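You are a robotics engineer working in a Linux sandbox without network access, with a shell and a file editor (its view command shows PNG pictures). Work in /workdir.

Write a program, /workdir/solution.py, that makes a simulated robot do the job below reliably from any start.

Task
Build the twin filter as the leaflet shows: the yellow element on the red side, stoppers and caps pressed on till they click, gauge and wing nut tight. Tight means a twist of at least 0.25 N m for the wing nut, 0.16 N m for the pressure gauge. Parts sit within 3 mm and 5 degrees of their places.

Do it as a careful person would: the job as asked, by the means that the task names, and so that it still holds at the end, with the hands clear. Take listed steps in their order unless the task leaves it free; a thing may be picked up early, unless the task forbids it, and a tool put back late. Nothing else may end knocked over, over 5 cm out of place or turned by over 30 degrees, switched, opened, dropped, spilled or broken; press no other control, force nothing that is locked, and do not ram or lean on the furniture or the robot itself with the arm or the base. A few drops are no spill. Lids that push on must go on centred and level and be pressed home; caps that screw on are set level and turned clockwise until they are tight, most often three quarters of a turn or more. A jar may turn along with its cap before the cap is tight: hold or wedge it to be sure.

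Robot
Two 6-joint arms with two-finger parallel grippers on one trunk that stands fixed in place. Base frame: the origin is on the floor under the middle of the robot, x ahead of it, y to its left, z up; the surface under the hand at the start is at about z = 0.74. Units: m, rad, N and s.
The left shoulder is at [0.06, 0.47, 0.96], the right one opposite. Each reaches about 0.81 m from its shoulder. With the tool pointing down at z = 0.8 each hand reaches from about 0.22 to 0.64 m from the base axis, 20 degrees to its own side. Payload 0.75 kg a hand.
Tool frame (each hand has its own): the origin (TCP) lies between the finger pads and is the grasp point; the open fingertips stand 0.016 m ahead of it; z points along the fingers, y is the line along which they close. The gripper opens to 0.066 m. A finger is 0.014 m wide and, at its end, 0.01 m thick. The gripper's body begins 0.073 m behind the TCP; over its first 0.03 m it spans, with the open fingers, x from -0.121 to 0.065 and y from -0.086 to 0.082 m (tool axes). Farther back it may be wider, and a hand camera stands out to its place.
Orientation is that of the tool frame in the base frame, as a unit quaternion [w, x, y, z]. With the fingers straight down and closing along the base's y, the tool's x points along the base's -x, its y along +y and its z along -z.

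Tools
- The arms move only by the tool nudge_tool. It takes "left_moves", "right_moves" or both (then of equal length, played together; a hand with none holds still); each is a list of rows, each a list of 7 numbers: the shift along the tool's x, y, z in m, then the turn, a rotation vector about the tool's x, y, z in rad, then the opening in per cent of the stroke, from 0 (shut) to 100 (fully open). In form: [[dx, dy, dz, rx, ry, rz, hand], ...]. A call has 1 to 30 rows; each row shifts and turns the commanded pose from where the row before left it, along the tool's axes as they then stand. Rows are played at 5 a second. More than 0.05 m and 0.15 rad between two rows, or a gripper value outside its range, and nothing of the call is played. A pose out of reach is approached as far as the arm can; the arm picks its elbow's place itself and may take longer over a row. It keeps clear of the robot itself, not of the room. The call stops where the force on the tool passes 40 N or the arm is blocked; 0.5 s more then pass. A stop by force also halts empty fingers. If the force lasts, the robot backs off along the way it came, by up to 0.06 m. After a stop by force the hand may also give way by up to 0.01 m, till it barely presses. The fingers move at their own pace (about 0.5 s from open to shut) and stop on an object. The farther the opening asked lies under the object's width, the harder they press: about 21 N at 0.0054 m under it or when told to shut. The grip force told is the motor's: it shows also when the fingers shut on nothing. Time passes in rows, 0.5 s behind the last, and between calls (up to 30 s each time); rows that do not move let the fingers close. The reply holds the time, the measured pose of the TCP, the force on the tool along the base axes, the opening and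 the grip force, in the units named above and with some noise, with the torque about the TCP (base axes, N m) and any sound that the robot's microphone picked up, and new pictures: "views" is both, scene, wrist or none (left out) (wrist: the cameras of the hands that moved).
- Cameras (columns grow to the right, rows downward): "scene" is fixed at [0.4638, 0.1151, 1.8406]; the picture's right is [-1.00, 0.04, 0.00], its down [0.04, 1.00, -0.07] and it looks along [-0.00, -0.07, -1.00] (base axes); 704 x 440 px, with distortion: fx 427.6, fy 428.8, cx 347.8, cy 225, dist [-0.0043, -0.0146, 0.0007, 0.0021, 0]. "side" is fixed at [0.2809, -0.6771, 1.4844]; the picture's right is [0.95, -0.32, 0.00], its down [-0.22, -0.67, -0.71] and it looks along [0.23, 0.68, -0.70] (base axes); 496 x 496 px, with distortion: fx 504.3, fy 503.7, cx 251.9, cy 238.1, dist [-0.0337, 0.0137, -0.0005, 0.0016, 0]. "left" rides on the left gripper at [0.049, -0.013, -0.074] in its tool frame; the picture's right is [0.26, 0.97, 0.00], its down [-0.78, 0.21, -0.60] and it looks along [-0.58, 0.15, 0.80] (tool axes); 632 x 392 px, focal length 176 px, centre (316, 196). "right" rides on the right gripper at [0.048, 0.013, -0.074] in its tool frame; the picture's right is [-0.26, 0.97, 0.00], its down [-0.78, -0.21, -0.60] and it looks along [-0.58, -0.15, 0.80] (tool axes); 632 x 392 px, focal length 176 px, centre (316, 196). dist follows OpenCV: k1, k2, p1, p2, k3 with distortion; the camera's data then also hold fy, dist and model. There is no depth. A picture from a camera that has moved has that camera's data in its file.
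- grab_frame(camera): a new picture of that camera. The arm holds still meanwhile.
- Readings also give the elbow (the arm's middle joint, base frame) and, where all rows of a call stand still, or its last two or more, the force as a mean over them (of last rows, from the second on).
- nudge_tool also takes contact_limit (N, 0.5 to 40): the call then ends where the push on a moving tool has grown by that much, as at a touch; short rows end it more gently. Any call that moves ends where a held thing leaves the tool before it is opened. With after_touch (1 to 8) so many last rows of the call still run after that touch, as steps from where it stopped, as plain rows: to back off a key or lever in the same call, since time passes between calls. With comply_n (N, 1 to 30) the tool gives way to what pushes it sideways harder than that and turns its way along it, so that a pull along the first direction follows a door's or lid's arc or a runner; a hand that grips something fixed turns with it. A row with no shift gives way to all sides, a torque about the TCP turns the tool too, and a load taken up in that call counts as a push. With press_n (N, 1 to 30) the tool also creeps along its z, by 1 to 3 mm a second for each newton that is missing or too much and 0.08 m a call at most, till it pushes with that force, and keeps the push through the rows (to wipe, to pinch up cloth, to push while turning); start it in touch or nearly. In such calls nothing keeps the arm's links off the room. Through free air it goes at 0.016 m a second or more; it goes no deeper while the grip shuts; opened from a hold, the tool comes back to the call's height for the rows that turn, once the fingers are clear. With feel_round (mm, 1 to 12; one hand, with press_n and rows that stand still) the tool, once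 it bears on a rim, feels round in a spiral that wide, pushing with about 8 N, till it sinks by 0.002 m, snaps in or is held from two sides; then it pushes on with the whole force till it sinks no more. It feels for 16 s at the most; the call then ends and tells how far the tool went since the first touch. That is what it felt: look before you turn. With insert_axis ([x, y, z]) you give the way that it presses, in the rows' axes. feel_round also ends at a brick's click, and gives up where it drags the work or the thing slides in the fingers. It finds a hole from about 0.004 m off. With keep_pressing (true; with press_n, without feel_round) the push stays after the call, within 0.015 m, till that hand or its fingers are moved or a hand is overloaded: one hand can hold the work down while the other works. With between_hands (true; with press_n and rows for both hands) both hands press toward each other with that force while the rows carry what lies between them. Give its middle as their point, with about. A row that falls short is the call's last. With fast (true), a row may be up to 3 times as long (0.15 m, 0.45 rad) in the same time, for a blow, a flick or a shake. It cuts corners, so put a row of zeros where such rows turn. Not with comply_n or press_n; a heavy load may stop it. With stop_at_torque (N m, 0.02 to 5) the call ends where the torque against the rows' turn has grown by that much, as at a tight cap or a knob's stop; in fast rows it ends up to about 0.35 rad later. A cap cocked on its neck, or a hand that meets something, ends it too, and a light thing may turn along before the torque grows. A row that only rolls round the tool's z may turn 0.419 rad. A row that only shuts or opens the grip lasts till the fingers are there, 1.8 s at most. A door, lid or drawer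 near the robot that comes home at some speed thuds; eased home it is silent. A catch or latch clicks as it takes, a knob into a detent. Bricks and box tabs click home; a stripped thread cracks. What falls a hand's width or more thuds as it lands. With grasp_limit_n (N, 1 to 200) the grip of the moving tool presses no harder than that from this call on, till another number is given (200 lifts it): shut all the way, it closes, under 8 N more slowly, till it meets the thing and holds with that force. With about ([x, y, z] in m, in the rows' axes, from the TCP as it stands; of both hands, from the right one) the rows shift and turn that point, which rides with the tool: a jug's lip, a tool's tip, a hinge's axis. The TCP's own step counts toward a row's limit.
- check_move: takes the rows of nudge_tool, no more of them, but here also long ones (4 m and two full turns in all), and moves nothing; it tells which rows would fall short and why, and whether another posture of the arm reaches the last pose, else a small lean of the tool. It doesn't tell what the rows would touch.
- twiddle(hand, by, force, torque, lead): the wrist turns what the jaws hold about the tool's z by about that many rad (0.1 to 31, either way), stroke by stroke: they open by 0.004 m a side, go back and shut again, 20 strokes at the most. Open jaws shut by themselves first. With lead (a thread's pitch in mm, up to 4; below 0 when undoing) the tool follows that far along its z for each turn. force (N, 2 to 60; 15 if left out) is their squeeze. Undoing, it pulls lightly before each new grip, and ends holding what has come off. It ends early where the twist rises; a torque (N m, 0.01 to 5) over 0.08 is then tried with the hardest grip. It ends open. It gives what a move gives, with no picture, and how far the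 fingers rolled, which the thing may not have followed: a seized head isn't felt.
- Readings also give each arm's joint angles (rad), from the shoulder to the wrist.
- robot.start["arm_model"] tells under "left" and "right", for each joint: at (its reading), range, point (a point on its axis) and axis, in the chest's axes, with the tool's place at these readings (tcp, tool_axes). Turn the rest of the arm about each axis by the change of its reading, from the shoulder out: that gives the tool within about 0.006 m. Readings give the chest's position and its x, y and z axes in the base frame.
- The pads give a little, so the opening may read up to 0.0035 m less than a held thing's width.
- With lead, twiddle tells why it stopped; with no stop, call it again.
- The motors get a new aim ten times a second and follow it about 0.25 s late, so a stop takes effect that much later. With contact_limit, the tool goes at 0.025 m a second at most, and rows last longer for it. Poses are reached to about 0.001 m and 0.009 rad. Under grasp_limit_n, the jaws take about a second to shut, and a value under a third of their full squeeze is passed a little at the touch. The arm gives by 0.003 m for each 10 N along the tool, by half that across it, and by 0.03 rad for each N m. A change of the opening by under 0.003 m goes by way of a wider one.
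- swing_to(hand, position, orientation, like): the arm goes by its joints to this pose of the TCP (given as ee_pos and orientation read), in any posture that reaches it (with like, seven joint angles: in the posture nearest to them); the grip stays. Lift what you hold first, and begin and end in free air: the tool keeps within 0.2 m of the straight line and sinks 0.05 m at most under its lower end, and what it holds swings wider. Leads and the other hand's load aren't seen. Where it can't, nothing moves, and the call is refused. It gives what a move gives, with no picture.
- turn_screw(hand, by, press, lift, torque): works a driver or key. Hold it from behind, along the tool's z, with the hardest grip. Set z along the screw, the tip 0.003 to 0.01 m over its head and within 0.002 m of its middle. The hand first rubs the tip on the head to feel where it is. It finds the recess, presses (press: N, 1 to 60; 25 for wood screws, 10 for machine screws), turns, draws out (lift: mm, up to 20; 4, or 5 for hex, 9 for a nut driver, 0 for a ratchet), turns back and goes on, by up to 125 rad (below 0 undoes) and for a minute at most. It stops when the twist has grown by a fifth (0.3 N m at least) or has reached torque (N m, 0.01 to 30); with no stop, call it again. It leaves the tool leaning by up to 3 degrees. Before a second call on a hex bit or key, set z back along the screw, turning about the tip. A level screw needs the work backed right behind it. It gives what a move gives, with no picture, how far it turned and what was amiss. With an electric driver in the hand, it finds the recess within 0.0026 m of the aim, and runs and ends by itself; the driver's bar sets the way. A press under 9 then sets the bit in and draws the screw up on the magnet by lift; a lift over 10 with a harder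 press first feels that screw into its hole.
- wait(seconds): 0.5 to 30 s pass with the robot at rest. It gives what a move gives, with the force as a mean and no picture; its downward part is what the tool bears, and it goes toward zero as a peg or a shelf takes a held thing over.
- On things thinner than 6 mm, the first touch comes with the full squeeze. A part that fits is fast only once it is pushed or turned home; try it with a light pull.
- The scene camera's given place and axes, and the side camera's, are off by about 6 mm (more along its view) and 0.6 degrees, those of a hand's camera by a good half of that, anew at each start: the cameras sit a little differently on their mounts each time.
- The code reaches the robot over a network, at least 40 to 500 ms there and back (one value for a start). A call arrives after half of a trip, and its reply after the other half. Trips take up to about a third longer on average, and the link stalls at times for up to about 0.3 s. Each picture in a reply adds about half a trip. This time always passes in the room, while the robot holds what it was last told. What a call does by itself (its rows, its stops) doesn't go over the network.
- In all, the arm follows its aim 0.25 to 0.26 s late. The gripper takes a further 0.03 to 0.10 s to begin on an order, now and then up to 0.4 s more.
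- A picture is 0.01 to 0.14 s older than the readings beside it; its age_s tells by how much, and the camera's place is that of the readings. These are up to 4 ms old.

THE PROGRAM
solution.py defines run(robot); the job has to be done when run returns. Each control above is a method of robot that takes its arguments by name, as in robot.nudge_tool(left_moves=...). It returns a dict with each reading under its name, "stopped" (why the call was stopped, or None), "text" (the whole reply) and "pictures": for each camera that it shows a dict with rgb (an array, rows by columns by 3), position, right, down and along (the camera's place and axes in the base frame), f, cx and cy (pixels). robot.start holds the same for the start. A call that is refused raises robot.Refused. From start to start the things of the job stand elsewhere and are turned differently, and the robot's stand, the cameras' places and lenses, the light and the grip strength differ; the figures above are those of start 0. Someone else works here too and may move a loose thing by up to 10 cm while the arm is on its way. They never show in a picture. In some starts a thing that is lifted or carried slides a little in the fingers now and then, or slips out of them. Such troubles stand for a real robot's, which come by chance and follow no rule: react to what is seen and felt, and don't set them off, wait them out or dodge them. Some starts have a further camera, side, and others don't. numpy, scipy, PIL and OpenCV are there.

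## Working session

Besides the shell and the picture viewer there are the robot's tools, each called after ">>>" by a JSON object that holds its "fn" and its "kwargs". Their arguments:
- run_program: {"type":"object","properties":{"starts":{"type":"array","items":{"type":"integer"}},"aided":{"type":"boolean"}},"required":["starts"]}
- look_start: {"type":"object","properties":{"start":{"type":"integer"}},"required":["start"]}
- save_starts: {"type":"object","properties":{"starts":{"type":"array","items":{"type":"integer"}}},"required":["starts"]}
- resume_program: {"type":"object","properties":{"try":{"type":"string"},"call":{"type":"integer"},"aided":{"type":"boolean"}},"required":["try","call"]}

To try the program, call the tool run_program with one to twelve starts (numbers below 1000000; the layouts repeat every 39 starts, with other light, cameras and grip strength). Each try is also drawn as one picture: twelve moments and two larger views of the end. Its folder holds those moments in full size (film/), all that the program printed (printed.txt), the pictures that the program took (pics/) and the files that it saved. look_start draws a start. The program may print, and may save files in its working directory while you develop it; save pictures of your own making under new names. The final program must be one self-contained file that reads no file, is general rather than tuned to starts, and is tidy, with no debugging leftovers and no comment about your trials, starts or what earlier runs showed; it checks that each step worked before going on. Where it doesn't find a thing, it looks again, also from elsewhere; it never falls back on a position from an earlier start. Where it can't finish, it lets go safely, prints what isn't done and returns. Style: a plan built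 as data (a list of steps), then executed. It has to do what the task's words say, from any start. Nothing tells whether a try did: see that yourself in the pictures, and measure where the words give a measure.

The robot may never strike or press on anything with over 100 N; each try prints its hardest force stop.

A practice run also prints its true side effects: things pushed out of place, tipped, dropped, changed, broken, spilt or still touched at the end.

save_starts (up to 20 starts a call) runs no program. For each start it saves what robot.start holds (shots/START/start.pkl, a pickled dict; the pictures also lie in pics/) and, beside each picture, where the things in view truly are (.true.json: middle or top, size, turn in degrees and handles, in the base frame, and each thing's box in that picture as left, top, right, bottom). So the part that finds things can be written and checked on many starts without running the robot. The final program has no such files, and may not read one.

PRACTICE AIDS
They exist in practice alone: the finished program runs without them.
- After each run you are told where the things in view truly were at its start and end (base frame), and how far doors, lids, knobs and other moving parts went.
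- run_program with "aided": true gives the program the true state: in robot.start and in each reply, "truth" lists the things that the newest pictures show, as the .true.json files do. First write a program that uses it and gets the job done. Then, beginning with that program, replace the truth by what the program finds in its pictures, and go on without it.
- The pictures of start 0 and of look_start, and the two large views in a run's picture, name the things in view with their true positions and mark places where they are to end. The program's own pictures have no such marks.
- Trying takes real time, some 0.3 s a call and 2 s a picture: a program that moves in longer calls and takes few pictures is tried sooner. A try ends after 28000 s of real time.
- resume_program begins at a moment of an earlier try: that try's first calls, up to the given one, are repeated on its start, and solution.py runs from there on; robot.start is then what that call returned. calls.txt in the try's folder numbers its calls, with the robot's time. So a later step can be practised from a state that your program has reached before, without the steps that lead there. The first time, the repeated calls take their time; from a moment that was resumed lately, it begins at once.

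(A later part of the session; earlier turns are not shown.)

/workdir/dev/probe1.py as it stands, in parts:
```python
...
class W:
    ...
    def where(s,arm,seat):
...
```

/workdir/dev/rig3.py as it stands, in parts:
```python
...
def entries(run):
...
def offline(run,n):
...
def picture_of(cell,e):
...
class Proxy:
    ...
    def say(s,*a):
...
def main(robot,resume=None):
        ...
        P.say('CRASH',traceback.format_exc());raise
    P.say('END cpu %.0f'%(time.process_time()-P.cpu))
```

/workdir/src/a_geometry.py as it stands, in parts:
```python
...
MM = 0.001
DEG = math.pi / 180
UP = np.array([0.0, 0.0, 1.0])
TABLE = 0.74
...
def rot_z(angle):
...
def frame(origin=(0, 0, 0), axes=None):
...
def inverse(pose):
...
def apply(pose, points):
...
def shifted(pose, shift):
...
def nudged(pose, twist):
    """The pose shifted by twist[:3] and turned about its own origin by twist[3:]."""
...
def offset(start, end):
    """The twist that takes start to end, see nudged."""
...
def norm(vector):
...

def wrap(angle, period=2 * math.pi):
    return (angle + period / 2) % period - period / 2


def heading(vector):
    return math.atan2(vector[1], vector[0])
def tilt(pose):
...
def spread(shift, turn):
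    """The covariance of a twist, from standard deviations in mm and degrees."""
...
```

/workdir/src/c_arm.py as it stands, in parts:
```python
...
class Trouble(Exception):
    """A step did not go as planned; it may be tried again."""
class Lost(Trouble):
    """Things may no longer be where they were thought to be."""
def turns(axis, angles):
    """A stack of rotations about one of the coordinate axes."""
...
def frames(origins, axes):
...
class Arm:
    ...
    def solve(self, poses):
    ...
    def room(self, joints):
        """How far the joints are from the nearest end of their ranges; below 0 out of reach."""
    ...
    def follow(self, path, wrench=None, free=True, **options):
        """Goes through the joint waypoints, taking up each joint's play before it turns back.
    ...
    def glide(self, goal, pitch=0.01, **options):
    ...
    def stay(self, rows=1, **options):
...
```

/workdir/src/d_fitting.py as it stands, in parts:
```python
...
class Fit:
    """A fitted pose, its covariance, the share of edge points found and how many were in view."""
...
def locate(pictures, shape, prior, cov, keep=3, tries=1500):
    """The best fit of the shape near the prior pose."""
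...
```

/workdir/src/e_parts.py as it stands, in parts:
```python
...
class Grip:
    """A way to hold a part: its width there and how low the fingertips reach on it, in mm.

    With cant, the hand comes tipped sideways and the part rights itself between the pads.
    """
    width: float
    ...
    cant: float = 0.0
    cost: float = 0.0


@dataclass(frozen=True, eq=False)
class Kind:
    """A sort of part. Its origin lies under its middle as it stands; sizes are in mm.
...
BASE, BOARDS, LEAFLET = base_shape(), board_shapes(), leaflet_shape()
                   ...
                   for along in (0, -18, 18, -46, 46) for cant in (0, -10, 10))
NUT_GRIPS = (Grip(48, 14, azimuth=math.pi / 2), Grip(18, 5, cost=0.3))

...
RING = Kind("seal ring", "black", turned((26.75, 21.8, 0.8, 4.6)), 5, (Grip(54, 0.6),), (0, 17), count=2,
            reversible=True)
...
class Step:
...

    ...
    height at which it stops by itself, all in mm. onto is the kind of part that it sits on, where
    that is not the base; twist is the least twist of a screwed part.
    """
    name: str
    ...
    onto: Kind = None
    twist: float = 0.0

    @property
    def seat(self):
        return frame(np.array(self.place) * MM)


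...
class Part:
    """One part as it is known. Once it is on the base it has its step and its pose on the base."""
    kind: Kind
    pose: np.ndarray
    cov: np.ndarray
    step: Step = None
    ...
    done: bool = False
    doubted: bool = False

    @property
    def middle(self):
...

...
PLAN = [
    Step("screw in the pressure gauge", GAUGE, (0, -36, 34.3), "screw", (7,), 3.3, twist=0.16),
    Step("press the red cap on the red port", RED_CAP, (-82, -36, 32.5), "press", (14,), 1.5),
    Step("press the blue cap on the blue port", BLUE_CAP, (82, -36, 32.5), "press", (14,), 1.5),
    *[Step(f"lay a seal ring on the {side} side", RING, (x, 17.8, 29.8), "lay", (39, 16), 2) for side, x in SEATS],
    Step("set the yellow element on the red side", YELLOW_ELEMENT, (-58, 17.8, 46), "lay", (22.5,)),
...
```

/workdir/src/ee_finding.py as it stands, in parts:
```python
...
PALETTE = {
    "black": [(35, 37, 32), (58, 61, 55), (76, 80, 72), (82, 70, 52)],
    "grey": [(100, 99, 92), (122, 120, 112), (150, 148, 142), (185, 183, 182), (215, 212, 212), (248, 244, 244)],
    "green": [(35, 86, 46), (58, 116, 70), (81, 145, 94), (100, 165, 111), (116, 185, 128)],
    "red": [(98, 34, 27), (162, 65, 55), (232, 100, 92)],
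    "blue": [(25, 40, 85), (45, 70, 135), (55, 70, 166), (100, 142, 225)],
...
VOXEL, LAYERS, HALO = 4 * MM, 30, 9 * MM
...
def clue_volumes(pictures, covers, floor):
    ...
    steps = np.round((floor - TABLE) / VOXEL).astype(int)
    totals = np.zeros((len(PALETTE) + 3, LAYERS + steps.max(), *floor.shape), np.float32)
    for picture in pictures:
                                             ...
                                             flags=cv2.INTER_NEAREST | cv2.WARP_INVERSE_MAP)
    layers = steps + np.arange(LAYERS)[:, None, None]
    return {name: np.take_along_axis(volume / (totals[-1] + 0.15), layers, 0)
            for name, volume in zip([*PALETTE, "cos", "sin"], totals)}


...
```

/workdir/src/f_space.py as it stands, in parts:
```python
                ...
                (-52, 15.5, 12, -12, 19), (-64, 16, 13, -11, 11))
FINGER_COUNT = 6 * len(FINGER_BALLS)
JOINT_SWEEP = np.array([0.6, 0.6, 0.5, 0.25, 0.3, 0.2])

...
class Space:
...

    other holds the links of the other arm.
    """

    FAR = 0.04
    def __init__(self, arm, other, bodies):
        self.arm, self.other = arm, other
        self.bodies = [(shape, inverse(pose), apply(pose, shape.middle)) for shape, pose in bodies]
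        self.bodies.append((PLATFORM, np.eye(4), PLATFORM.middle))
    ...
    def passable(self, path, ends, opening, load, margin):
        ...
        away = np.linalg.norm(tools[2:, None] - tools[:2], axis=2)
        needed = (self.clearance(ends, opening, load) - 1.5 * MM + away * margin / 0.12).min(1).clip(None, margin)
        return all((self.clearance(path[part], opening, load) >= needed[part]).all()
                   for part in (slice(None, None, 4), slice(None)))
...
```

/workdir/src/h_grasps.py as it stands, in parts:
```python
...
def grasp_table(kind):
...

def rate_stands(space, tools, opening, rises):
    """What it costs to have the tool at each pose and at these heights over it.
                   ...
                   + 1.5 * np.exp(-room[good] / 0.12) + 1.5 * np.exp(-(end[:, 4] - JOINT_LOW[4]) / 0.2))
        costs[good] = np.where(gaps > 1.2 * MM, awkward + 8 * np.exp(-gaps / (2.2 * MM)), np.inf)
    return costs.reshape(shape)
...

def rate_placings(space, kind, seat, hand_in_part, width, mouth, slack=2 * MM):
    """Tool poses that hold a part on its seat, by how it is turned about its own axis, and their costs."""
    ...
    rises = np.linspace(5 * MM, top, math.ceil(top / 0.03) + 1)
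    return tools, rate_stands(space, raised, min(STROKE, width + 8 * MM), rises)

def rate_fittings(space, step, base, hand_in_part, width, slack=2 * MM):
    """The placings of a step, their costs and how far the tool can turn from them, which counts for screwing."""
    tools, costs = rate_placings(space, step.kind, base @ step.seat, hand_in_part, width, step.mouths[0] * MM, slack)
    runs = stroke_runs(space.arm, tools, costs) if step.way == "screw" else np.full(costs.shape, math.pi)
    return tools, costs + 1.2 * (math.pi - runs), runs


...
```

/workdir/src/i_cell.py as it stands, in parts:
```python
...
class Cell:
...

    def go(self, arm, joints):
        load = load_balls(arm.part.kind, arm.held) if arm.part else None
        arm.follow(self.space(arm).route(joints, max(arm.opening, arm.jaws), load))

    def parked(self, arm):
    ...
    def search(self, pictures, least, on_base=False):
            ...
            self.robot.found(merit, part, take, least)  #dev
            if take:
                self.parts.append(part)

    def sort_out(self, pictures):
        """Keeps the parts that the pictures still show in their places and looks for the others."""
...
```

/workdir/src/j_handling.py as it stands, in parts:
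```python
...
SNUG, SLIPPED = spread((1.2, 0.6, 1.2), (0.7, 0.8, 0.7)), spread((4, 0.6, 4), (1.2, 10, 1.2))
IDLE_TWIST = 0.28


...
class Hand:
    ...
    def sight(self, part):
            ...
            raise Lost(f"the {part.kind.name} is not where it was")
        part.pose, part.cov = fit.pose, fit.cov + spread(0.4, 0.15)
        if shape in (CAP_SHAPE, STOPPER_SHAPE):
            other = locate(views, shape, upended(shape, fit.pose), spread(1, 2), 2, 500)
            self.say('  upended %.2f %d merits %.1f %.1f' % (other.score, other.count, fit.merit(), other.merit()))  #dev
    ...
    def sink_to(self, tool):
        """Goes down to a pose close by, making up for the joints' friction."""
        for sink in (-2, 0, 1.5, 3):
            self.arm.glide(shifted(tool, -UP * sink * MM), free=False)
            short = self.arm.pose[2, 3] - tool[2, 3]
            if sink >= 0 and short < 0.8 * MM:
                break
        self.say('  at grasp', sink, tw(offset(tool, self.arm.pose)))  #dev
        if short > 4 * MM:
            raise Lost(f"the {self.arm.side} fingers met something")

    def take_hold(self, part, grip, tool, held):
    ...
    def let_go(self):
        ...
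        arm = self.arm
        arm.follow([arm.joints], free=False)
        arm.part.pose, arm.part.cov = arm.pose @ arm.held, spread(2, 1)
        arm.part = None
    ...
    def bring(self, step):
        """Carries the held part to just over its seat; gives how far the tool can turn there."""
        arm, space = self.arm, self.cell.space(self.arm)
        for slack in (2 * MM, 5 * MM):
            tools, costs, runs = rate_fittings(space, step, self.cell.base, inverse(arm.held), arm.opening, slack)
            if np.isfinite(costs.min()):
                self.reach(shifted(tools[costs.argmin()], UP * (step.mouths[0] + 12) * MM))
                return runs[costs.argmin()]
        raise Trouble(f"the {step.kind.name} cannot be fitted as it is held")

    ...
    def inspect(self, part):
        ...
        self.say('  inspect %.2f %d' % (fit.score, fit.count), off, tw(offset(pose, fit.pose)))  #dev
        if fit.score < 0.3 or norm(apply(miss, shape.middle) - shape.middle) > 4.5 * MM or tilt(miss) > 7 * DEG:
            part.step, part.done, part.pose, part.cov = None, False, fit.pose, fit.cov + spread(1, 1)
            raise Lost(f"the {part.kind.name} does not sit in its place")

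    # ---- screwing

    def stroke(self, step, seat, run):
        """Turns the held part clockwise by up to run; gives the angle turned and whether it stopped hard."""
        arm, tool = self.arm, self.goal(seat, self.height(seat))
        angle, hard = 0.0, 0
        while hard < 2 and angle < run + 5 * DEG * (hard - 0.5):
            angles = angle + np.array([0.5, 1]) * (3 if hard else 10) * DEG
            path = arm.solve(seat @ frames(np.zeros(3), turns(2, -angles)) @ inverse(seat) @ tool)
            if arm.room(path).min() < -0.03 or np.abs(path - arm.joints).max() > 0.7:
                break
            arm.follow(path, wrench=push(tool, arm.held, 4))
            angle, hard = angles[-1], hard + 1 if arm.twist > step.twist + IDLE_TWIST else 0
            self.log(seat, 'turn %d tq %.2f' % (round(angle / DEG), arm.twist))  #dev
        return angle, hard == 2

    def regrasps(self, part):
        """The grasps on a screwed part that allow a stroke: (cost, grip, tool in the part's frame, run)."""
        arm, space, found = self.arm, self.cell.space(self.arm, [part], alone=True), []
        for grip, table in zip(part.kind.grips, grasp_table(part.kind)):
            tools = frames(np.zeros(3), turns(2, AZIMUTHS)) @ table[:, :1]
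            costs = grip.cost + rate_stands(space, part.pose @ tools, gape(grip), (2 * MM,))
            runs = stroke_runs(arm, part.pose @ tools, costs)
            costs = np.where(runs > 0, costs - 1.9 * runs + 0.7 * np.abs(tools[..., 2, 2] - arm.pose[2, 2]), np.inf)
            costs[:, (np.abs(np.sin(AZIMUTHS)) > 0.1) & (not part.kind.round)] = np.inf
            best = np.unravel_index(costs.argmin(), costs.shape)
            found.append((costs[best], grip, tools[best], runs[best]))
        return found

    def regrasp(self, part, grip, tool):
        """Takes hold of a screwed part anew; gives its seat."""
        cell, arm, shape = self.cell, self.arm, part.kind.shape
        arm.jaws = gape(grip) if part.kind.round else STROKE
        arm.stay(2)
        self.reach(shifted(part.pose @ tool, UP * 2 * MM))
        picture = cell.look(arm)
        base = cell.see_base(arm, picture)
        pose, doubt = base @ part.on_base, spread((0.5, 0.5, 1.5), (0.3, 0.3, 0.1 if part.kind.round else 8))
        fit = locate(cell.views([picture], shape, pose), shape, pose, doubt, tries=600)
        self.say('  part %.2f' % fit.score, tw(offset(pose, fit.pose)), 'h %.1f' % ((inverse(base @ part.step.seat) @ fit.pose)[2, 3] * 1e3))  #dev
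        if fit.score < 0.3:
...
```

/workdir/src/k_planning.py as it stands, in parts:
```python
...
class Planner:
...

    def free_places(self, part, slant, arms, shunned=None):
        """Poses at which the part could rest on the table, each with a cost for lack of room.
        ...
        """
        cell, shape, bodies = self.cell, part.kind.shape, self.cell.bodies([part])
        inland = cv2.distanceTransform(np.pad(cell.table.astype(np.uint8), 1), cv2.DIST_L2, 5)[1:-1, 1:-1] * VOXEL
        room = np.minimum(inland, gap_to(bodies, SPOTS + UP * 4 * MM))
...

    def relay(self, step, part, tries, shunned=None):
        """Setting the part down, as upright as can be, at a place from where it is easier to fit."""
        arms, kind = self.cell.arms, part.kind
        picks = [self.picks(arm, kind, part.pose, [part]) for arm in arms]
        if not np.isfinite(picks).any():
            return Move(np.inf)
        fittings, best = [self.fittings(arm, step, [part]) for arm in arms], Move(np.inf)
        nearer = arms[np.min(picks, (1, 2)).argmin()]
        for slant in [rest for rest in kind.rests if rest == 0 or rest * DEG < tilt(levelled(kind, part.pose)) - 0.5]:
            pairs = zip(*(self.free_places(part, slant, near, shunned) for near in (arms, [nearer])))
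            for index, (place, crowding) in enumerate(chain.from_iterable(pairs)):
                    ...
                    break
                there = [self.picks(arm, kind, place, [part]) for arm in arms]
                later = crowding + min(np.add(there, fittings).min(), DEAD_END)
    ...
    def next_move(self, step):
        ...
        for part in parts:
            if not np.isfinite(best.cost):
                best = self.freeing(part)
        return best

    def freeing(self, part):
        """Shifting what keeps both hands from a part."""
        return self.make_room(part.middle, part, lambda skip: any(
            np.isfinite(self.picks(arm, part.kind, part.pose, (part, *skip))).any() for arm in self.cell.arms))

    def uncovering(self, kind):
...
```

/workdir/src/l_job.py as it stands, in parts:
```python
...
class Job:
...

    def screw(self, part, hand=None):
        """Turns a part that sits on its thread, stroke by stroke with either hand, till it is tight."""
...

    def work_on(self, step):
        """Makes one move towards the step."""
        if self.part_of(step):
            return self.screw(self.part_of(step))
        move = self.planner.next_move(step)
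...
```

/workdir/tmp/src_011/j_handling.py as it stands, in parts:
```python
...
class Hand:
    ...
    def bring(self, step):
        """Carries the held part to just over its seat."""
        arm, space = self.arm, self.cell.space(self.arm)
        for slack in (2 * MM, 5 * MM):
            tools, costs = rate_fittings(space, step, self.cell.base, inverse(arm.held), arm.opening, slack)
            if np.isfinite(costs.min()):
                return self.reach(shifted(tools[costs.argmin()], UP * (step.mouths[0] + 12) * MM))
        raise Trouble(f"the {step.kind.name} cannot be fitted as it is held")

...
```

```bash
cd /workdir; cp -r src tmp/src_012; python - <<'EOF'
import re
def sub(f,a,b,n=1):
    p='src/'+f;s=open(p).read();assert s.count(a)>=1,(f,a);assert n!=1 or s.count(a)==1,(f,a,s.count(a));open(p,'w').write(s.replace(a,b))
sub('a_geometry.py','''def wrap(angle, period=2 * math.pi):
    return (angle + period / 2) % period - period / 2


''','')
sub('f_space.py','FINGER_COUNT = 6 * len(FINGER_BALLS)\n','')
# parts
sub('e_parts.py','''    With cant, the hand comes tipped sideways and the part rights itself between the pads.
''','''    With cant, the hand comes tipped sideways and the part rights itself between the pads. A grip
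    that is not firm slips off under a hard twist.
''')
sub('e_parts.py','''    cost: float = 0.0


@dataclass(frozen=True, eq=False)''','''    cost: float = 0.0
    firm: bool = True


@dataclass(frozen=True, eq=False)''')
sub('e_parts.py','Grip(48, 14, azimuth=math.pi / 2)','Grip(48, 14, azimuth=math.pi / 2, firm=False)')
sub('e_parts.py','''    that is not the base; twist is the least twist of a screwed part.
''','''    that is not the base; twist is the least twist of a screwed part; berth is the least gap, in mm,
    that the hand keeps from other things.
''')
sub('e_parts.py','''    twist: float = 0.0

''','''    twist: float = 0.0
    berth: float = 1.2

''')
sub('e_parts.py','3.3, twist=0.16)','3.3, twist=0.16, berth=5)')
sub('e_parts.py','''    """One part as it is known. Once it is on the base it has its step and its pose on the base."""''',
'''    """One part as it is known. Once it is on the base it has its step and its pose on the base.

    doubted tells that it once seemed to have moved; twist is what it last took to turn it.
    """''')
sub('e_parts.py','''    doubted: bool = False
''','''    doubted: bool = False
    twist: float = 0.0
''')
# grasps
sub('h_grasps.py','def rate_stands(space, tools, opening, rises):','def rate_stands(space, tools, opening, rises, berth=1.2):')
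sub('h_grasps.py','np.where(gaps > 1.2 * MM, awkward','np.where(gaps > berth * MM, awkward')
sub('h_grasps.py','width, mouth, slack=2 * MM):','width, mouth, slack=2 * MM, berth=1.2):')
sub('h_grasps.py','min(STROKE, width + 8 * MM), rises)','min(STROKE, width + 8 * MM), rises, berth)')
sub('h_grasps.py','''    """The placings of a step, their costs and how far the tool can turn from them, which counts for screwing."""
    tools, costs = rate_placings(space, step.kind, base @ step.seat, hand_in_part, width, step.mouths[0] * MM, slack)
    runs = stroke_runs(space.arm, tools, costs) if step.way == "screw" else np.full(costs.shape, math.pi)
    return tools, costs + 1.2 * (math.pi - runs), runs
''','''    """The placings of a step and their costs; for screwing it counts how far the tool can turn from them."""
    seat, mouth = base @ step.seat, step.mouths[0] * MM
    tools, costs = rate_placings(space, step.kind, seat, hand_in_part, width, mouth, slack, step.berth)
    return tools, costs + (1.2 * (math.pi - stroke_runs(space.arm, tools, costs)) if step.way == "screw" else 0.0)
''')
# space
sub('f_space.py','''    other holds the links of the other arm.
    """
''','''    other holds the links of the other arm; near the ends of a route no more than the gap close is asked for.
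    """
''')
sub('f_space.py','''        self.arm, self.other = arm, other
''','''        self.arm, self.other, self.close = arm, other, self.FAR
''')
sub('f_space.py','''        needed = (self.clearance(ends, opening, load) - 1.5 * MM + away * margin / 0.12).min(1).clip(None, margin)
''','''        at_ends = (self.clearance(ends, opening, load) - 1.5 * MM).clip(None, self.close)
        needed = (at_ends + away * margin / 0.12).min(1).clip(None, margin)
''')
# cell
sub('i_cell.py','''    def go(self, arm, joints):
        load = load_balls(arm.part.kind, arm.held) if arm.part else None
        arm.follow(self.space(arm).route(joints, max(arm.opening, arm.jaws), load))
''','''    def grounded(self, part):
        """The part's pose, raised in the likeliest way where it lies in what it stands on."""
        points = apply(part.pose, part.kind.shape.points)
        floor = floor_under([(BASE, self.base)] + self.fixtures[1:], points * (1, 1, 0) + UP * TABLE).min()
        return nudged(part.pose, part.cov[2] / part.cov[2, 2] * np.clip(floor - points[:, 2].min(), 0, 5 * MM))

    def go(self, arm, joints, close=Space.FAR):
        space, load = self.space(arm), load_balls(arm.part.kind, arm.held) if arm.part else None
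        space.close = close
        arm.follow(space.route(joints, max(arm.opening, arm.jaws), load))
''')
sub('i_cell.py','''            if take:
                self.parts.append(part)
''','''            if take:
                part.pose = self.grounded(part)
                self.parts.append(part)
''')
# handling
sub('j_handling.py','IDLE_TWIST = 0.28\n','NOTCH = 2.5 * DEG\n')
sub('j_handling.py','''        part.pose, part.cov = fit.pose, fit.cov + spread(0.4, 0.15)
''','''        part.pose, part.cov = fit.pose, fit.cov + spread(0.4, 0.15)
        part.pose = cell.grounded(part)
''')
sub('j_handling.py','''        for sink in (-2, 0, 1.5, 3):
            self.arm.glide(shifted(tool, -UP * sink * MM), free=False)
            short = self.arm.pose[2, 3] - tool[2, 3]
            if sink >= 0 and short < 0.8 * MM:
                break
''','''        for sink, allowed in ((-2, -math.inf), (0, 0.8), (1.5, 0.8), (3, 2), (5, 3), (7, 4)):
            self.arm.glide(shifted(tool, -UP * sink * MM), free=False)
            if self.arm.pose[2, 3] - tool[2, 3] < allowed * MM:
                self.say('  at grasp', sink, tw(offset(tool, self.arm.pose)))  #dev
                return
''')
sub('j_handling.py','''        self.say('  at grasp', sink, tw(offset(tool, self.arm.pose)))  #dev
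        if short > 4 * MM:
            raise Lost(f"the {self.arm.side} fingers met something")
''','''        self.say('  short of grasp', tw(offset(tool, self.arm.pose)))  #dev
        raise Lost(f"the {self.arm.side} fingers met something")
''')
sub('j_handling.py','''        arm.follow([arm.joints], free=False)
''','''        arm.sense = np.zeros(6)
        arm.follow([arm.joints], wrench=push(arm.pose, arm.held, 2))
''')
sub('j_handling.py','''        """Carries the held part to just over its seat; gives how far the tool can turn there."""''','''        """Carries the held part to just over its seat."""''')
sub('j_handling.py','tools, costs, runs = rate_fittings','tools, costs = rate_fittings')
sub('j_handling.py','''                self.reach(shifted(tools[costs.argmin()], UP * (step.mouths[0] + 12) * MM))
                return runs[costs.argmin()]
''','''                return self.reach(shifted(tools[costs.argmin()], UP * (step.mouths[0] + 12) * MM))
''')
sub('j_handling.py','''        if fit.score < 0.3 or norm(apply(miss, shape.middle) - shape.middle) > 4.5 * MM or tilt(miss) > 7 * DEG:
''','''        askew = tilt(miss) > (12 if part.kind is RING else 7) * DEG
        if fit.score < 0.3 or askew or norm(apply(miss, shape.middle) - shape.middle) > 4.5 * MM:
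''')
s=open('src/j_handling.py').read();s=s[:s.index('    # ---- screwing')]+'''    # ---- screwing

    def arc(self, step, seat):
        """Joint waypoints, a notch apart, that turn the held part clockwise as far as the arm is free to."""
        arm, turnings = self.arm, frames(np.zeros(3), turns(2, -np.arange(1, 73) * NOTCH))
        path = arm.solve(seat @ turnings @ inverse(seat) @ self.goal(seat, self.height(seat)))
        gaps, rooms = self.cell.space(arm).clearance(path, arm.opening), arm.room(path)
        smooth = np.abs(np.diff(path, axis=0, prepend=path[:1])).max(1) < 0.15
        free = smooth & (gaps > min(step.berth * MM, gaps[0]) - MM) & (rooms > min(0, rooms[0]) - 0.01)
        return path[np.cumprod(free).astype(bool)]

    def stroke(self, step, seat, twist):
        """Turns the held part as far as it can or till it takes that twist; gives the angle and whether it did.

        The joints' friction shows in the twist that is read, the more the more the tool leans.
        """
        arm, path, high = self.arm, self.arc(step, seat), self.height(seat) > 2.5 * MM
        friction, done, hard = 0.08 + 0.25 * math.sin(tilt(arm.pose)), 0, 0
        while hard < 2 and done < len(path):
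            notches = 1 if hard else 2 if done and arm.part.twist > 0.6 * twist else 12 if high else 4
            arm.follow(path[done:done + notches][::-2][::-1], wrench=push(arm.pose, arm.held, 4))
            done, arm.part.twist = min(done + notches, len(path)), arm.twist - friction
            hard = hard + 1 if arm.part.twist > twist else 0
            self.log(seat, 'turn %d tq %.2f' % (round(done * NOTCH / DEG), arm.twist))  #dev
        return done * NOTCH, hard == 2

    def regrasps(self, part):
        """The grasps on a part on the base that allow a stroke: (cost, grip, tool in the part's frame, run)."""
        arm, space, found = self.arm, self.cell.space(self.arm, [part], alone=True), []
        for grip, table in zip(part.kind.grips, grasp_table(part.kind)):
            tools = frames(np.zeros(3), turns(2, AZIMUTHS)) @ table[:, :1]
            costs = grip.cost + rate_stands(space, part.pose @ tools, gape(grip), (2 * MM,), part.step.berth)
            runs = stroke_runs(arm, part.pose @ tools, costs)
            costs = np.where(runs > 0, costs - 1.9 * runs + 0.7 * np.abs(tools[..., 2, 2] - arm.pose[2, 2]), np.inf)
            costs[:, (np.abs(np.sin(AZIMUTHS)) > 0.1) & (not part.kind.round)] = np.inf
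            best = np.unravel_index(costs.argmin(), costs.shape)
            found.append((costs[best], grip, tools[best], runs[best]))
        return found

    def regrasp(self, part, grip, tool):
        """Takes hold of a part on the base anew; gives its seat, or None if it turns out to point another way."""
        cell, arm, shape = self.cell, self.arm, part.kind.shape
        arm.jaws = gape(grip) if part.kind.round else STROKE
        arm.stay(2)
        cell.go(arm, arm.solve(shifted(part.pose @ tool, UP * 2 * MM)), close=3 * MM)
        picture = cell.look(arm)
        base = cell.see_base(arm, picture)
        pose, doubt = base @ part.on_base, spread((0.5, 0.5, 1.5), (0.3, 0.3, 0.1 if part.kind.round else 8))
        views, yaws = cell.views([picture], shape, pose), [0] if part.kind.round else np.arange(-4, 4) * math.pi / 8
        fit = max((locate(views, shape, pose @ frame(axes=rot_z(yaw)), doubt, 2, 500) for yaw in yaws), key=Fit.merit)
        self.say('  part %.2f' % fit.score, tw(offset(pose, fit.pose)), 'h %.1f' % ((inverse(base @ part.step.seat) @ fit.pose)[2, 3] * 1e3))  #dev
        if fit.score < 0.3:
            cell.parts.remove(part)
            raise Lost(f"the {part.kind.name} has left its place")
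        change = offset(pose, fit.pose) * (0, 0, 1, 0, 0, 1)
        part.on_base = nudged(part.on_base, change)
        cell.move_base(cell.base)
        if abs(change[5]) > 30 * DEG:
            return None
        self.take_hold(part, grip, base @ part.on_base @ tool, inverse(tool))
        return base @ part.step.seat
'''
open('src/j_handling.py','w').write(s)
s=open('src/l_job.py').read();a=s.index('    def screw(self');b=s.index('    def work_on')
s=s[:a]+'''    def take_again(self, part, hand):
        """Takes hold of a part on the base, with this hand unless the other does better; gives hand, grip and seat."""
        biting = part.twist > 0.6 * part.step.twist
        for _ in range(3):
            options = [(cost + 3 * (each is not hand) - 10 * (biting and grip.firm and run > 40 * DEG), each, grip, tool)
                       for each in self.hands.values() for cost, grip, tool, run in each.regrasps(part)]
            cost, chosen, grip, tool = min(options, key=lambda option: option[0])
            self.cell.robot.say('  next', chosen.arm.side, grip.width, 'cost %.1f lean %.0f' % (cost, 180 - tilt(tool) / DEG))  #dev
            if not np.isfinite(cost):
                break
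            if hand and hand is not chosen:
                hand.withdraw(part)
                self.cell.park(hand.arm)
            hand, seat = chosen, chosen.regrasp(part, grip, tool)
            if seat is not None:
                return hand, grip, seat
        raise Trouble(f"no hand can take hold of the {part.kind.name}")

    def screw(self, part, hand=None):
        """Turns a part that sits on its thread, stroke by stroke, till fresh grips find it tight at once."""
        step, turned, turned_low, stops, height = part.step, 0.0, 0.0, 0, math.inf
        while stops < (2 if height < 1.5 * MM else 3):
            if turned > MOST_TURNS * 2 * math.pi:
                part.step = None if height > 2 * MM else step
                raise Lost(f"the {part.kind.name} does not get tight")
            hand, grip, seat = self.take_again(part, hand)
            height, reserve = hand.height(seat), 1.6 if grip.firm and turned_low < 3 * math.pi else 1.2
            angle, hard = hand.stroke(step, seat, reserve * step.twist)
            hand.leave_on(step, seat, height)
            turned, turned_low = turned + max(angle, 30 * DEG), turned_low + angle * (height < MM)
            stops = hard * (stops + 1 if angle < 70 * DEG else 1)
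        part.done = height < 3.5 * MM
        hand.withdraw(part)

    def press(self, part, step, hand, seat):
        """Presses the held part till it clicks and lets go; it is done unless it is heard to come off again."""
        hand.press(seat)
        part.done = True
        hand.leave_on(step, seat)
        hand.withdraw(part)
        part.done = hand.clicked()

    def fit(self, hand, step):
        """Puts the held part on the base in the way that the step asks for."""
        part = hand.arm.part
        hand.bring(step)
        hand.arm.heard.clear()
        seat = hand.insert(step)
        if step.way == "screw":
            part.step, part.on_base = step, shifted(step.seat, UP * step.rest * MM)
            hand.stroke(step, seat, 1.2 * step.twist)
            hand.leave_on(step, seat, step.rest * MM)
            self.screw(part, hand)
        elif step.way == "press":
            self.press(part, step, hand, seat)
        else:
            part.done = True
            hand.leave_on(step, seat)
            hand.withdraw(part)
            hand.inspect(part)

    def finish(self, part):
        """Goes on with a part that sits on its place but is not yet tight or home."""
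        if part.step.way == "screw":
            return self.screw(part)
        hand, _, seat = self.take_again(part, None)
        hand.arm.heard.clear()
        self.press(part, part.step, hand, seat)

'''+s[b:]
s=s.replace("            return self.screw(self.part_of(step))","            return self.finish(self.part_of(step))")
open('src/l_job.py','w').write(s)
s=open('dev/rig3.py').read()
s=s.replace("P.say('END cpu %.0f'%(time.process_time()-P.cpu))","import resource;P.say('END cpu %.0f rss %.0f'%(time.process_time()-P.cpu,resource.getrusage(0).ru_maxrss/1e3))")
open('dev/rig3.py','w').write(s)
EOF
python dev/names.py
cat > dev/build.py <<'EOF'
"""joins src/*.py into one file; python dev/build.py [target]"""
import glob,re,sys
HEAD='''"""Builds the twin filter with two arms.

PLAN lists the leaflet's steps. The program calibrates both hand cameras on the filter base, finds
the parts by fitting their edges to its pictures and works through the plan. Each part is lined up
under the hand's camera and checked by sight, sound or twist; after any trouble the hands are
cleared, the table is looked over again and the step is planned anew.
"""
'''
text='\n\n'.join(''.join(l for l in open(f) if not l.rstrip().endswith('#dev')).strip('\n')+'\n' for f in sorted(glob.glob('/workdir/src/*.py')))
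text=HEAD+text
assert '#dev' not in text and 'robot.say' not in text
compile(text,'solution.py','exec')
open(sys.argv[1] if sys.argv[1:] else '/workdir/solution.py','w').write(text)
print(len(text.splitlines()),'lines, longest',max(map(len,text.splitlines())))
EOF
cp solution.py dev/stub.py; python dev/build.py tmp/built.py; python -c "import sys;sys.path.insert(0,'tmp');import built"
```

```text
unused []
2313 lines, longest 129
```

```bash
cd /workdir; cat > tmp/plan1.py <<'EOF'
import sys; sys.path.insert(0,'tmp')
from plan import *
for n in map(int,sys.argv[1:]):
    cell=layout(n);pl=Planner(cell);st=PLAN[0];g=[p for p in cell.parts if p.kind is GAUGE]
    if not g: continue
    m=pl.next_move(st);g=g[0];g.step,g.on_base=st,shifted(st.seat,UP*.001);cell.move_base(cell.base)
    from rig3 import Quiet
    o=[]
    for a in cell.arms:
        h=Hand.__new__(Hand);h.cell,h.arm=cell,a
        c,gr,t,r=h.regrasps(g)[0];o.append('%s %.1f run %.0f lean %.0f'%(a.side[0],c,r/DEG,180-tilt(t)/DEG))
    print(n,m.arm.side[0],'%.1f'%m.cost,m.place is not None and 'relay' or '',*o,flush=True)
EOF
(python tmp/plan1.py $(seq 0 2 38) > tmp/o1.txt 2>&1 & python tmp/plan1.py $(seq 1 2 38) > tmp/o2.txt 2>&1; wait); cat tmp/o1.txt tmp/o2.txt | sort -n
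```

```text
0 r 3.9  l 1.6 run 15 lean 50 r -1.3 run 75 lean 30
1 l 4.4  l -2.9 run 120 lean 40 r -0.1 run 30 lean 30
2 l 3.1  l -2.9 run 105 lean 20 r -2.2 run 90 lean 30
3 r 3.3  l -1.2 run 75 lean 30 r -2.3 run 90 lean 20
4 r 2.1  l 0.7 run 15 lean 40 r -3.0 run 105 lean 20
5 r 3.5  l 1.5 run 15 lean 40 r -2.0 run 90 lean 30
6 r 3.5  l -2.3 run 90 lean 20 r -2.2 run 90 lean 30
7 r 2.9  l -1.2 run 60 lean 30 r -2.8 run 105 lean 20
8 r 2.9  l -1.8 run 75 lean 20 r -3.1 run 120 lean 20
9 r 3.3  l -0.3 run 45 lean 30 r -2.6 run 105 lean 20
10 l 3.0  l -3.0 run 120 lean 20 r -2.1 run 90 lean 20
11 r 3.1  l -2.0 run 90 lean 20 r -2.8 run 105 lean 20
12 r 4.9  l -1.0 run 45 lean 10 r 0.8 run 15 lean 20
13 r 2.8  l -2.0 run 90 lean 20 r -3.2 run 120 lean 20
14 r 3.0  l -2.5 run 105 lean 20 r -2.8 run 105 lean 20
15 r 2.9  l -2.1 run 90 lean 30 r -2.8 run 105 lean 20
16 r 2.6  l -1.8 run 90 lean 30 r -3.3 run 120 lean 20
17 r 3.7  l -3.2 run 120 lean 20 r -2.3 run 90 lean 30
18 r 3.7  l -0.5 run 45 lean 20 r -1.6 run 75 lean 40
19 r 3.5  l -1.9 run 90 lean 30 r -2.3 run 90 lean 30
20 r 6.3  l -4.2 run 150 lean 20 r 1.4 run 15 lean 50
21 r 2.9  l -1.7 run 75 lean 30 r -2.8 run 105 lean 20
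22 r 3.6  l -1.9 run 90 lean 20 r -1.9 run 75 lean 20
23 r 4.0  l -1.1 run 45 lean 20 r -1.0 run 45 lean 20
24 r 1.5  l inf run 0 lean 180 r -4.4 run 150 lean 30
25 r 3.6  l -3.2 run 120 lean 20 r -2.3 run 90 lean 30
26 l 3.4  l -2.8 run 105 lean 20 r -2.3 run 90 lean 20
27 r 3.2  l -3.0 run 120 lean 20 r -2.8 run 105 lean 30
28 r 2.9  l -1.6 run 75 lean 30 r -2.8 run 105 lean 20
29 r 3.6  l -2.6 run 105 lean 20 r -1.9 run 90 lean 20
30 r 3.1  l -0.6 run 45 lean 30 r -2.7 run 105 lean 20
31 r 1.9  l inf run 0 lean 180 r -1.3 run 60 lean 30
32 r 2.9  l -1.7 run 75 lean 30 r -2.9 run 120 lean 20
33 r 5.6  l -2.2 run 90 lean 20 r 0.4 run 30 lean 50
34 r 3.1  l -2.0 run 90 lean 30 r -2.9 run 120 lean 20
35 r 3.5  l -2.4 run 105 lean 30 r -1.9 run 75 lean 20
36 r 3.5  l -2.4 run 105 lean 20 r -2.3 run 90 lean 30
37 r 3.4  l 0.0 run 45 lean 40 r -2.5 run 105 lean 20
38 l 3.8  l -2.7 run 105 lean 20 r -1.8 run 75 lean 30
```

```bash
cd /workdir; sed -i 's/twist=0.16, berth=5)/twist=0.16, berth=4.5)/' src/e_parts.py; cat > tmp/p16.py <<'EOF'
import sys; sys.path.insert(0,'tmp')
from plan import *
cell,pl=sim(16,4)
print(cell.base[:3,3],heading(cell.base[:3,0])/DEG)
ring=[p for p in cell.loose() if p.kind is RING][0]
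st=PLAN[4]
print([pl.fittings(a,st,[ring]).round(1) for a in cell.arms])
im=np.zeros(SPOTS.shape[:2]+(3,),np.uint8)
bodies=cell.bodies([ring]);g=gap_to(bodies,SPOTS+UP*4*MM);im[g<0]=(120,120,120);im[~cell.table]=(60,0,0)
fit=[pl.fittings(a,st,[ring]) for a in cell.arms]
for i in range(0,im.shape[0],3):
  for j in range(0,im.shape[1],3):
    s=SPOTS[i,j]
    if abs(s[1])<.2 and g[i,j]>.029 and s[0]<.64:
        P=frame(s);th=[pl.picks(a,RING,P,[ring]) for a in cell.arms]
        l=np.isfinite(th[0]).any();r=np.isfinite(th[1]+fit[1]).any();r0=np.isfinite(th[1]).any()
        im[i-1:i+2,j-1:j+2]=(255*l,255*r,120*r0)
cv2.imwrite('tmp/c.png',cv2.resize(im[::-1,::-1],None,fx=3,fy=3,interpolation=0))
EOF
python tmp/p16.py
```

```text
16 1s r3 r2 r1 l1
[ 0.36 -0.03  0.74] -101.0
[array([[inf, inf, inf, inf, inf, inf, inf, inf, inf, inf, inf, inf, inf, inf, inf, inf, inf, inf, inf, inf, inf, inf, inf, inf, inf, inf, inf, inf, inf, inf, inf, inf, inf, inf, inf, inf]]), array([[inf, inf, inf, inf, inf, inf, inf, inf, inf, inf, inf, inf, inf, 1.2, 0.9, 0.7, 0.6, 0.5, 0.5, 0.4, 0.6, 0.8, 1. , 1.2, 1.4, 3.1, inf, inf, inf, inf, inf, inf, inf, inf, inf, inf]])]
```

View /workdir/tmp/c.png

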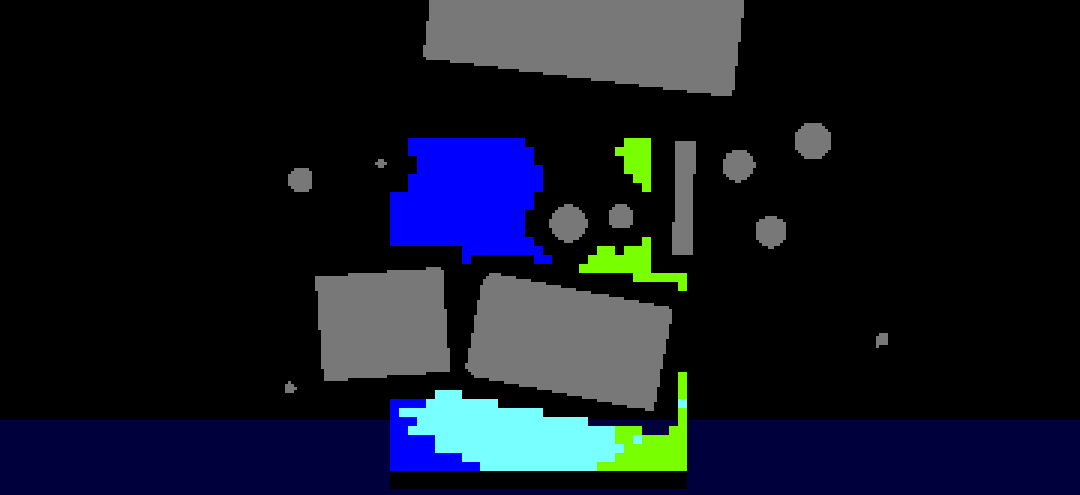

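View /workdir/shots/16/pics/000_scene.png

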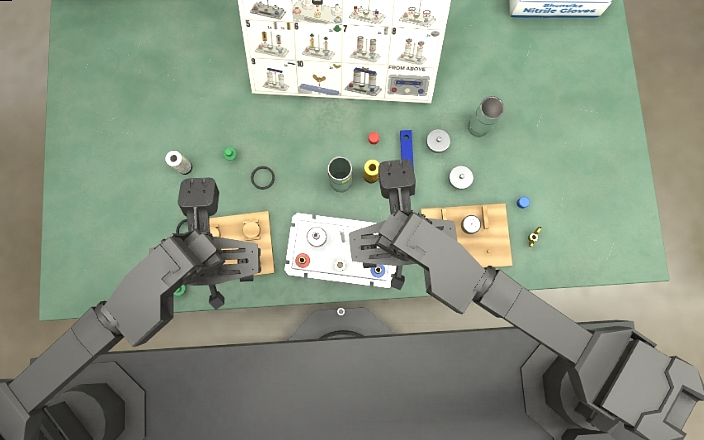

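```bash
cd /workdir; cat > dev/ed.py <<'EOF'
def sub(f,a,b,n=1):
    p='/workdir/src/'+f;s=open(p).read();assert s.count(a)>=1,(f,a);assert n!=1 or s.count(a)==1,(f,a,s.count(a));open(p,'w').write(s.replace(a,b))
EOF
python - <<'EOF'
import sys;sys.path.insert(0,'dev')
from ed import sub
f='k_planning.py'
sub(f,'def free_places(self, part, slant, arms, shunned=None):','def free_places(self, part, slant, arms, shunned=None, skip=()):')
sub(f,'self.cell.bodies([part])\n','self.cell.bodies([part, *skip])\n')
sub(f,'''    def relay(self, step, part, tries, shunned=None):
        """Setting the part down, as upright as can be, at a place from where it is easier to fit."""
        arms, kind = self.cell.arms, part.kind
        picks = [self.picks(arm, kind, part.pose, [part]) for arm in arms]
''','''    def relay(self, step, part, tries, shunned=None, skip=()):
        """Setting the part down, as upright as can be, at a place from where it is easier to fit."""
        arms, kind, skip = self.cell.arms, part.kind, [part, *skip]
        picks = [self.picks(arm, kind, part.pose, skip) for arm in arms]
''')
sub(f,'fittings, best = [self.fittings(arm, step, [part]) for arm in arms]','fittings, best = [self.fittings(arm, step, skip) for arm in arms]')
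sub(f,'self.free_places(part, slant, near, shunned) for','self.free_places(part, slant, near, shunned, skip) for')
sub(f,'there = [self.picks(arm, kind, place, [part]) for arm in arms]','there = [self.picks(arm, kind, place, skip) for arm in arms]')
sub(f,'''            if not np.isfinite(best.cost):
                best = self.freeing(part)
        return best

    def freeing(self, part):
        """Shifting what keeps both hands from a part."""
        return self.make_room(part.middle, part, lambda skip: any(
            np.isfinite(self.picks(arm, part.kind, part.pose, (part, *skip))).any() for arm in self.cell.arms))
''','''            if best.cost > DEAD_END:
                clearing = self.opening_relay(step, part) if self.within_reach(part) else self.freeing(part)
                best = clearing if np.isfinite(clearing.cost) else best
        return best

    def within_reach(self, part, skip=()):
        return any(np.isfinite(self.picks(arm, part.kind, part.pose, (part, *skip))).any() for arm in self.cell.arms)

    def freeing(self, part):
        """Shifting what keeps both hands from a part."""
        return self.make_room(part.middle, part, lambda skip: self.within_reach(part, skip))

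    def opening_relay(self, step, part):
        """Shifting what is in the way of the relay that would be best on a clear table."""
        ideal, arms = self.relay(step, part, 40, skip=self.cell.loose()), self.cell.arms

        def is_clear(skip):
            there = {arm: self.picks(arm, part.kind, ideal.place, (part, *skip)) for arm in arms}
            return (np.isfinite(there[ideal.arm] + self.picks(ideal.arm, part.kind, part.pose, (part, *skip))).any()
                    and any(np.isfinite(there[arm] + self.fittings(arm, step, (part, *skip))).any() for arm in arms))

        return self.make_room(ideal.place[:3, 3], part, is_clear) if ideal.cost < DEAD_END else Move(np.inf)
''')
EOF
python dev/names.py; (python tmp/plan.py 16 35 3 8 9 15 19 22 30 2 12 18 29 37 24 5 27 0 1 4 > tmp/o1.txt 2>&1 & python tmp/plan.py 6 7 10 11 13 14 17 20 21 23 25 26 28 31 32 33 34 36 38 > tmp/o2.txt 2>&1; wait); cat tmp/o1.txt tmp/o2.txt | sort -n
```

```text
unused []
0 10s r4 [BLOCK tube l 3] l4 r3 l1 l1 l1 l1 l1 l2 l1 r6 r1 r2 r2 r4
1 12s l4 l1 r2 l1 l2 l0 l0 l1 l1 l0 l1 [lid r 4] l1 r2 r3 l2
2 7s l3 r3 r1 l1 r2 l0 l1 l1 l3 l0 r1 r1 r1 r1 r4
3 7s r3 r2 r3 l2 [ring l 8] r1 l1 l4 l1 r1 l1 r4 r1 r1 r1 r3
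4 9s r2 r1 r1 l5 l1 l1 l0 l1 l1 r1 l1 r1 r1 r1 r1
5 9s r4 r1 r2 l1 l3 l1 r2 l1 l1 r1 l2 r1 r1 r9 r3
6 6s r4 r2 r1 l1 l6 l1 l2 l1 r1 l1 r1 r2 r1 r1 r3
7 13s r3 l1 r1 r3 [BLOCK element r 2] r3 r1 l5 l1 l2 r1 l5 r1 r2 r1 r1
8 13s r3 r1 r1 l1 [ring l 5] r1 l1 l2 l1 l2 r1 r2 r1 r1 r9 r1
9 21s r3 [BLOCK yoke r 2] r1 r1 l2 [ring l 5] r1 [BLOCK tube r 2] r2 r0 r1 [stopper l 3] r1 r1 r1 r1 r1 r1 r1
10 7s l3 r2 r1 l1 l3 l1 l1 l0 l1 r1 r1 r1 r1 r1 l1
11 8s r3 r3 l2 l1 [ring l 6] r2 l1 l2 l1 l1 l1 r3 r1 r1 r1 r2
12 6s r5 l1 r1 l1 l1 l0 l1 l1 l2 l0 l1 l3 r1 r3 r5
13 8s r3 r1 r1 l1 [ring l 5] r1 l1 l2 l1 l2 r1 r1 r1 r1 r1 r1
14 7s r3 l4 r2 l1 l6 l1 l2 l0 l1 r1 r2 r1 r1 r1 r1
15 9s r3 r1 r1 l1 [ring l 5] r1 l1 l2 l1 l1 r1 r2 r1 r1 r2 r1
16 21s r3 r2 r1 l1 [BLOCK tube r 2] [ring l 6] r2 r1 l2 l1 l2 r1 r0 r1 r1 r1 r1
17 6s r4 r2 r4 l1 r1 l0 l1 l1 l1 l1 r1 r1 r1 r3 r3
18 6s r4 r1 r2 l1 l6 l1 l2 l0 l1 l1 r2 r1 r2 r3 r2
19 7s r4 r2 l3 l1 [ring l 5] r1 l1 r1 l1 r1 l1 r2 r2 r2 r1 r4
20 7s r6 l1 l2 l1 l1 l1 l0 l1 l1 r1 l2 r1 l2 r3 l2
21 8s r3 r1 r1 l1 [ring l 6] r1 l1 l3 l1 r1 r1 r1 r1 r1 r1 r2
22 12s r4 l3 r1 l2 [BLOCK tube l 3] [ring l 6] r1 l1 l2 l1 l1 l1 r1 r2 r1 r1 l3
23 6s r4 l2 r2 l1 l2 l1 l1 l1 l1 l0 l1 r1 r2 r1 r3
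24 12s r2 r1 r1 [ring l 5] r1 l4 r1 l1 r1 l1 r1 r1 r1 r1 topple0 r1 r1
25 7s r4 r2 r2 l1 l2 l1 l1 l0 l1 l1 r1 r2 r1 r1 l1
26 7s l3 l1 r1 l1 l1 l1 l1 l0 l1 l0 r1 r1 r3 r1 r2
27 15s r3 [BLOCK yoke l 10] [BLOCK tube l 3] l3 r1 l1 l2 l1 l1 l0 l1 l1 l1 r1 r2 l1 l2
28 13s r3 [BLOCK tube r 3] r3 r1 l1 [ring l 6] r2 l1 r1 l1 l2 l1 r1 r1 r1 r1 r3
29 12s r4 [BLOCK tube r 2] r4 r1 l1 l6 l1 l2 l1 r1 l1 r1 r1 r1 r1 r5
30 15s r3 [BLOCK tube r 2] r2 r1 l2 [ring l 6] r1 r3 r2 l1 l3 r1 r2 r1 r1 r3 r1
31 6s r2 r1 r1 r1 l2 r1 l1 r0 r2 r1 r1 r1 r1 r1 r1
32 7s r3 r2 r1 l1 r4 l1 r1 r1 l2 r1 r2 r1 r1 r1 r3
33 6s r6 r2 l1 l1 l1 l1 l1 l1 l1 l1 l2 r1 r1 r1 r2
34 8s r3 r1 r1 l1 [ring l 6] r1 l1 l2 l1 r1 l1 r1 r1 r1 r2 r2
35 11s r3 r2 r3 l1 [ring l 5] r1 r4 r2 l1 FAIL(green stopper) r2 l2 r1 r1 r1 r3
36 5s r3 r2 r4 l1 r1 l1 l2 l1 l1 l1 l2 r2 r1 r2 r4
37 26s r3 r3 [BLOCK yoke r 2] r1 l2 [ring l 6] r1 r0 [element l 3] r0 r1 [stopper l 4] r0 r0 r1 r1 r1 r1 r1
38 6s l4 r3 r1 l1 l2 l1 l1 l1 l1 l1 r1 l1 r2 r1 r4
```

```bash
cd /workdir; cat > tmp/mem.py <<'EOF'
import sys; sys.path[:0]=['/workdir/dev','/workdir/src']
from rig3 import *
import resource
rss=lambda:resource.getrusage(0).ru_maxrss/1e3
print('import',rss())
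run='012_start11'
E=[e for e in entries(run) if 30<e['n']<60 and e['reply'].get('pictures') and e['tag'] in('overview','scene2')]
job,e=offline(run,E[-1]['n']);cell=job.cell;cell.parts=[]
P=[picture_of(cell,e) for e in E];print(len(P),rss());t=time.time()
cell.sort_out(P);print(len(cell.parts),rss(),time.time()-t)
EOF
python tmp/mem.py
```

```text
import 88.988
7 135.1
14 431.516 45.50951313972473
```

```bash
cd /workdir; python - <<'EOF'
import sys;sys.path.insert(0,'dev')
from ed import sub
f='ee_finding.py'
sub(f,'totals = np.zeros((len(PALETTE) + 3, LAYERS + steps.max(), *floor.shape), np.float32)','totals = [np.zeros((LAYERS + steps.max(), *floor.shape), np.float32) for _ in range(len(PALETTE) + 3)]')
sub(f,'''    layers = steps + np.arange(LAYERS)[:, None, None]
    return {name: np.take_along_axis(volume / (totals[-1] + 0.15), layers, 0)
            for name, volume in zip([*PALETTE, "cos", "sin"], totals)}
''','''    layers, weight = steps + np.arange(LAYERS)[:, None, None], totals.pop() + 0.15
    return {name: np.take_along_axis(totals.pop(0) / weight, layers, 0) for name in [*PALETTE, "cos", "sin"]}
''')
EOF
python tmp/mem.py; cat > tmp/mem2.py <<'EOF'
exec(open('tmp/mem.py').read().replace("cell.sort_out(P);","import cProfile,pstats;cProfile.run('cell.sort_out(P)','tmp/prof');pstats.Stats('tmp/prof').sort_stats('cumtime').print_stats(14);"))
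EOF
python tmp/mem2.py | cut -c1-150 | tail -22
```

```text
import 89.012
7 135.272
14 381.232 37.184903383255005

   Ordered by: cumulative time
   List reduced from 342 to 14 due to restriction <14>

   ncalls  tottime  percall  cumtime  percall filename:lineno(function)
        1    0.000    0.000   34.416   34.416 {built-in method builtins.exec}
        1    0.000    0.000   34.416   34.416 <string>:1(<module>)
        1    0.000    0.000   34.416   34.416 /workdir/src/i_cell.py:199(sort_out)
        4    0.008    0.002   34.415    8.604 /workdir/src/i_cell.py:183(search)
        4    0.053    0.013   33.698    8.424 /workdir/src/ee_finding.py:189(find_parts)
        4    4.897    1.224   17.954    4.489 /workdir/src/ee_finding.py:91(clue_volumes)
       36    0.008    0.000    9.497    0.264 /workdir/src/ee_finding.py:139(fit_resting)
      107    0.235    0.002    6.515    0.061 /workdir/src/d_fitting.py:151(refine)
       28    1.732    0.062    5.966    0.213 /workdir/src/ee_finding.py:62(pixel_clues)
     4312    0.370    0.000    5.606    0.001 /workdir/src/d_fitting.py:131(visible_edges)
    11704    5.544    0.000    5.544    0.000 {warpPerspective}
       15    0.461    0.031    4.374    0.292 /workdir/src/ee_finding.py:114(rest_scores)
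    11947    2.938    0.000    4.256    0.000 /workdir/src/b_shapes.py:72(hides)
     3897    1.087    0.000    3.280    0.001 {built-in method builtins.sum}


14 377.844 34.436137676239014
```

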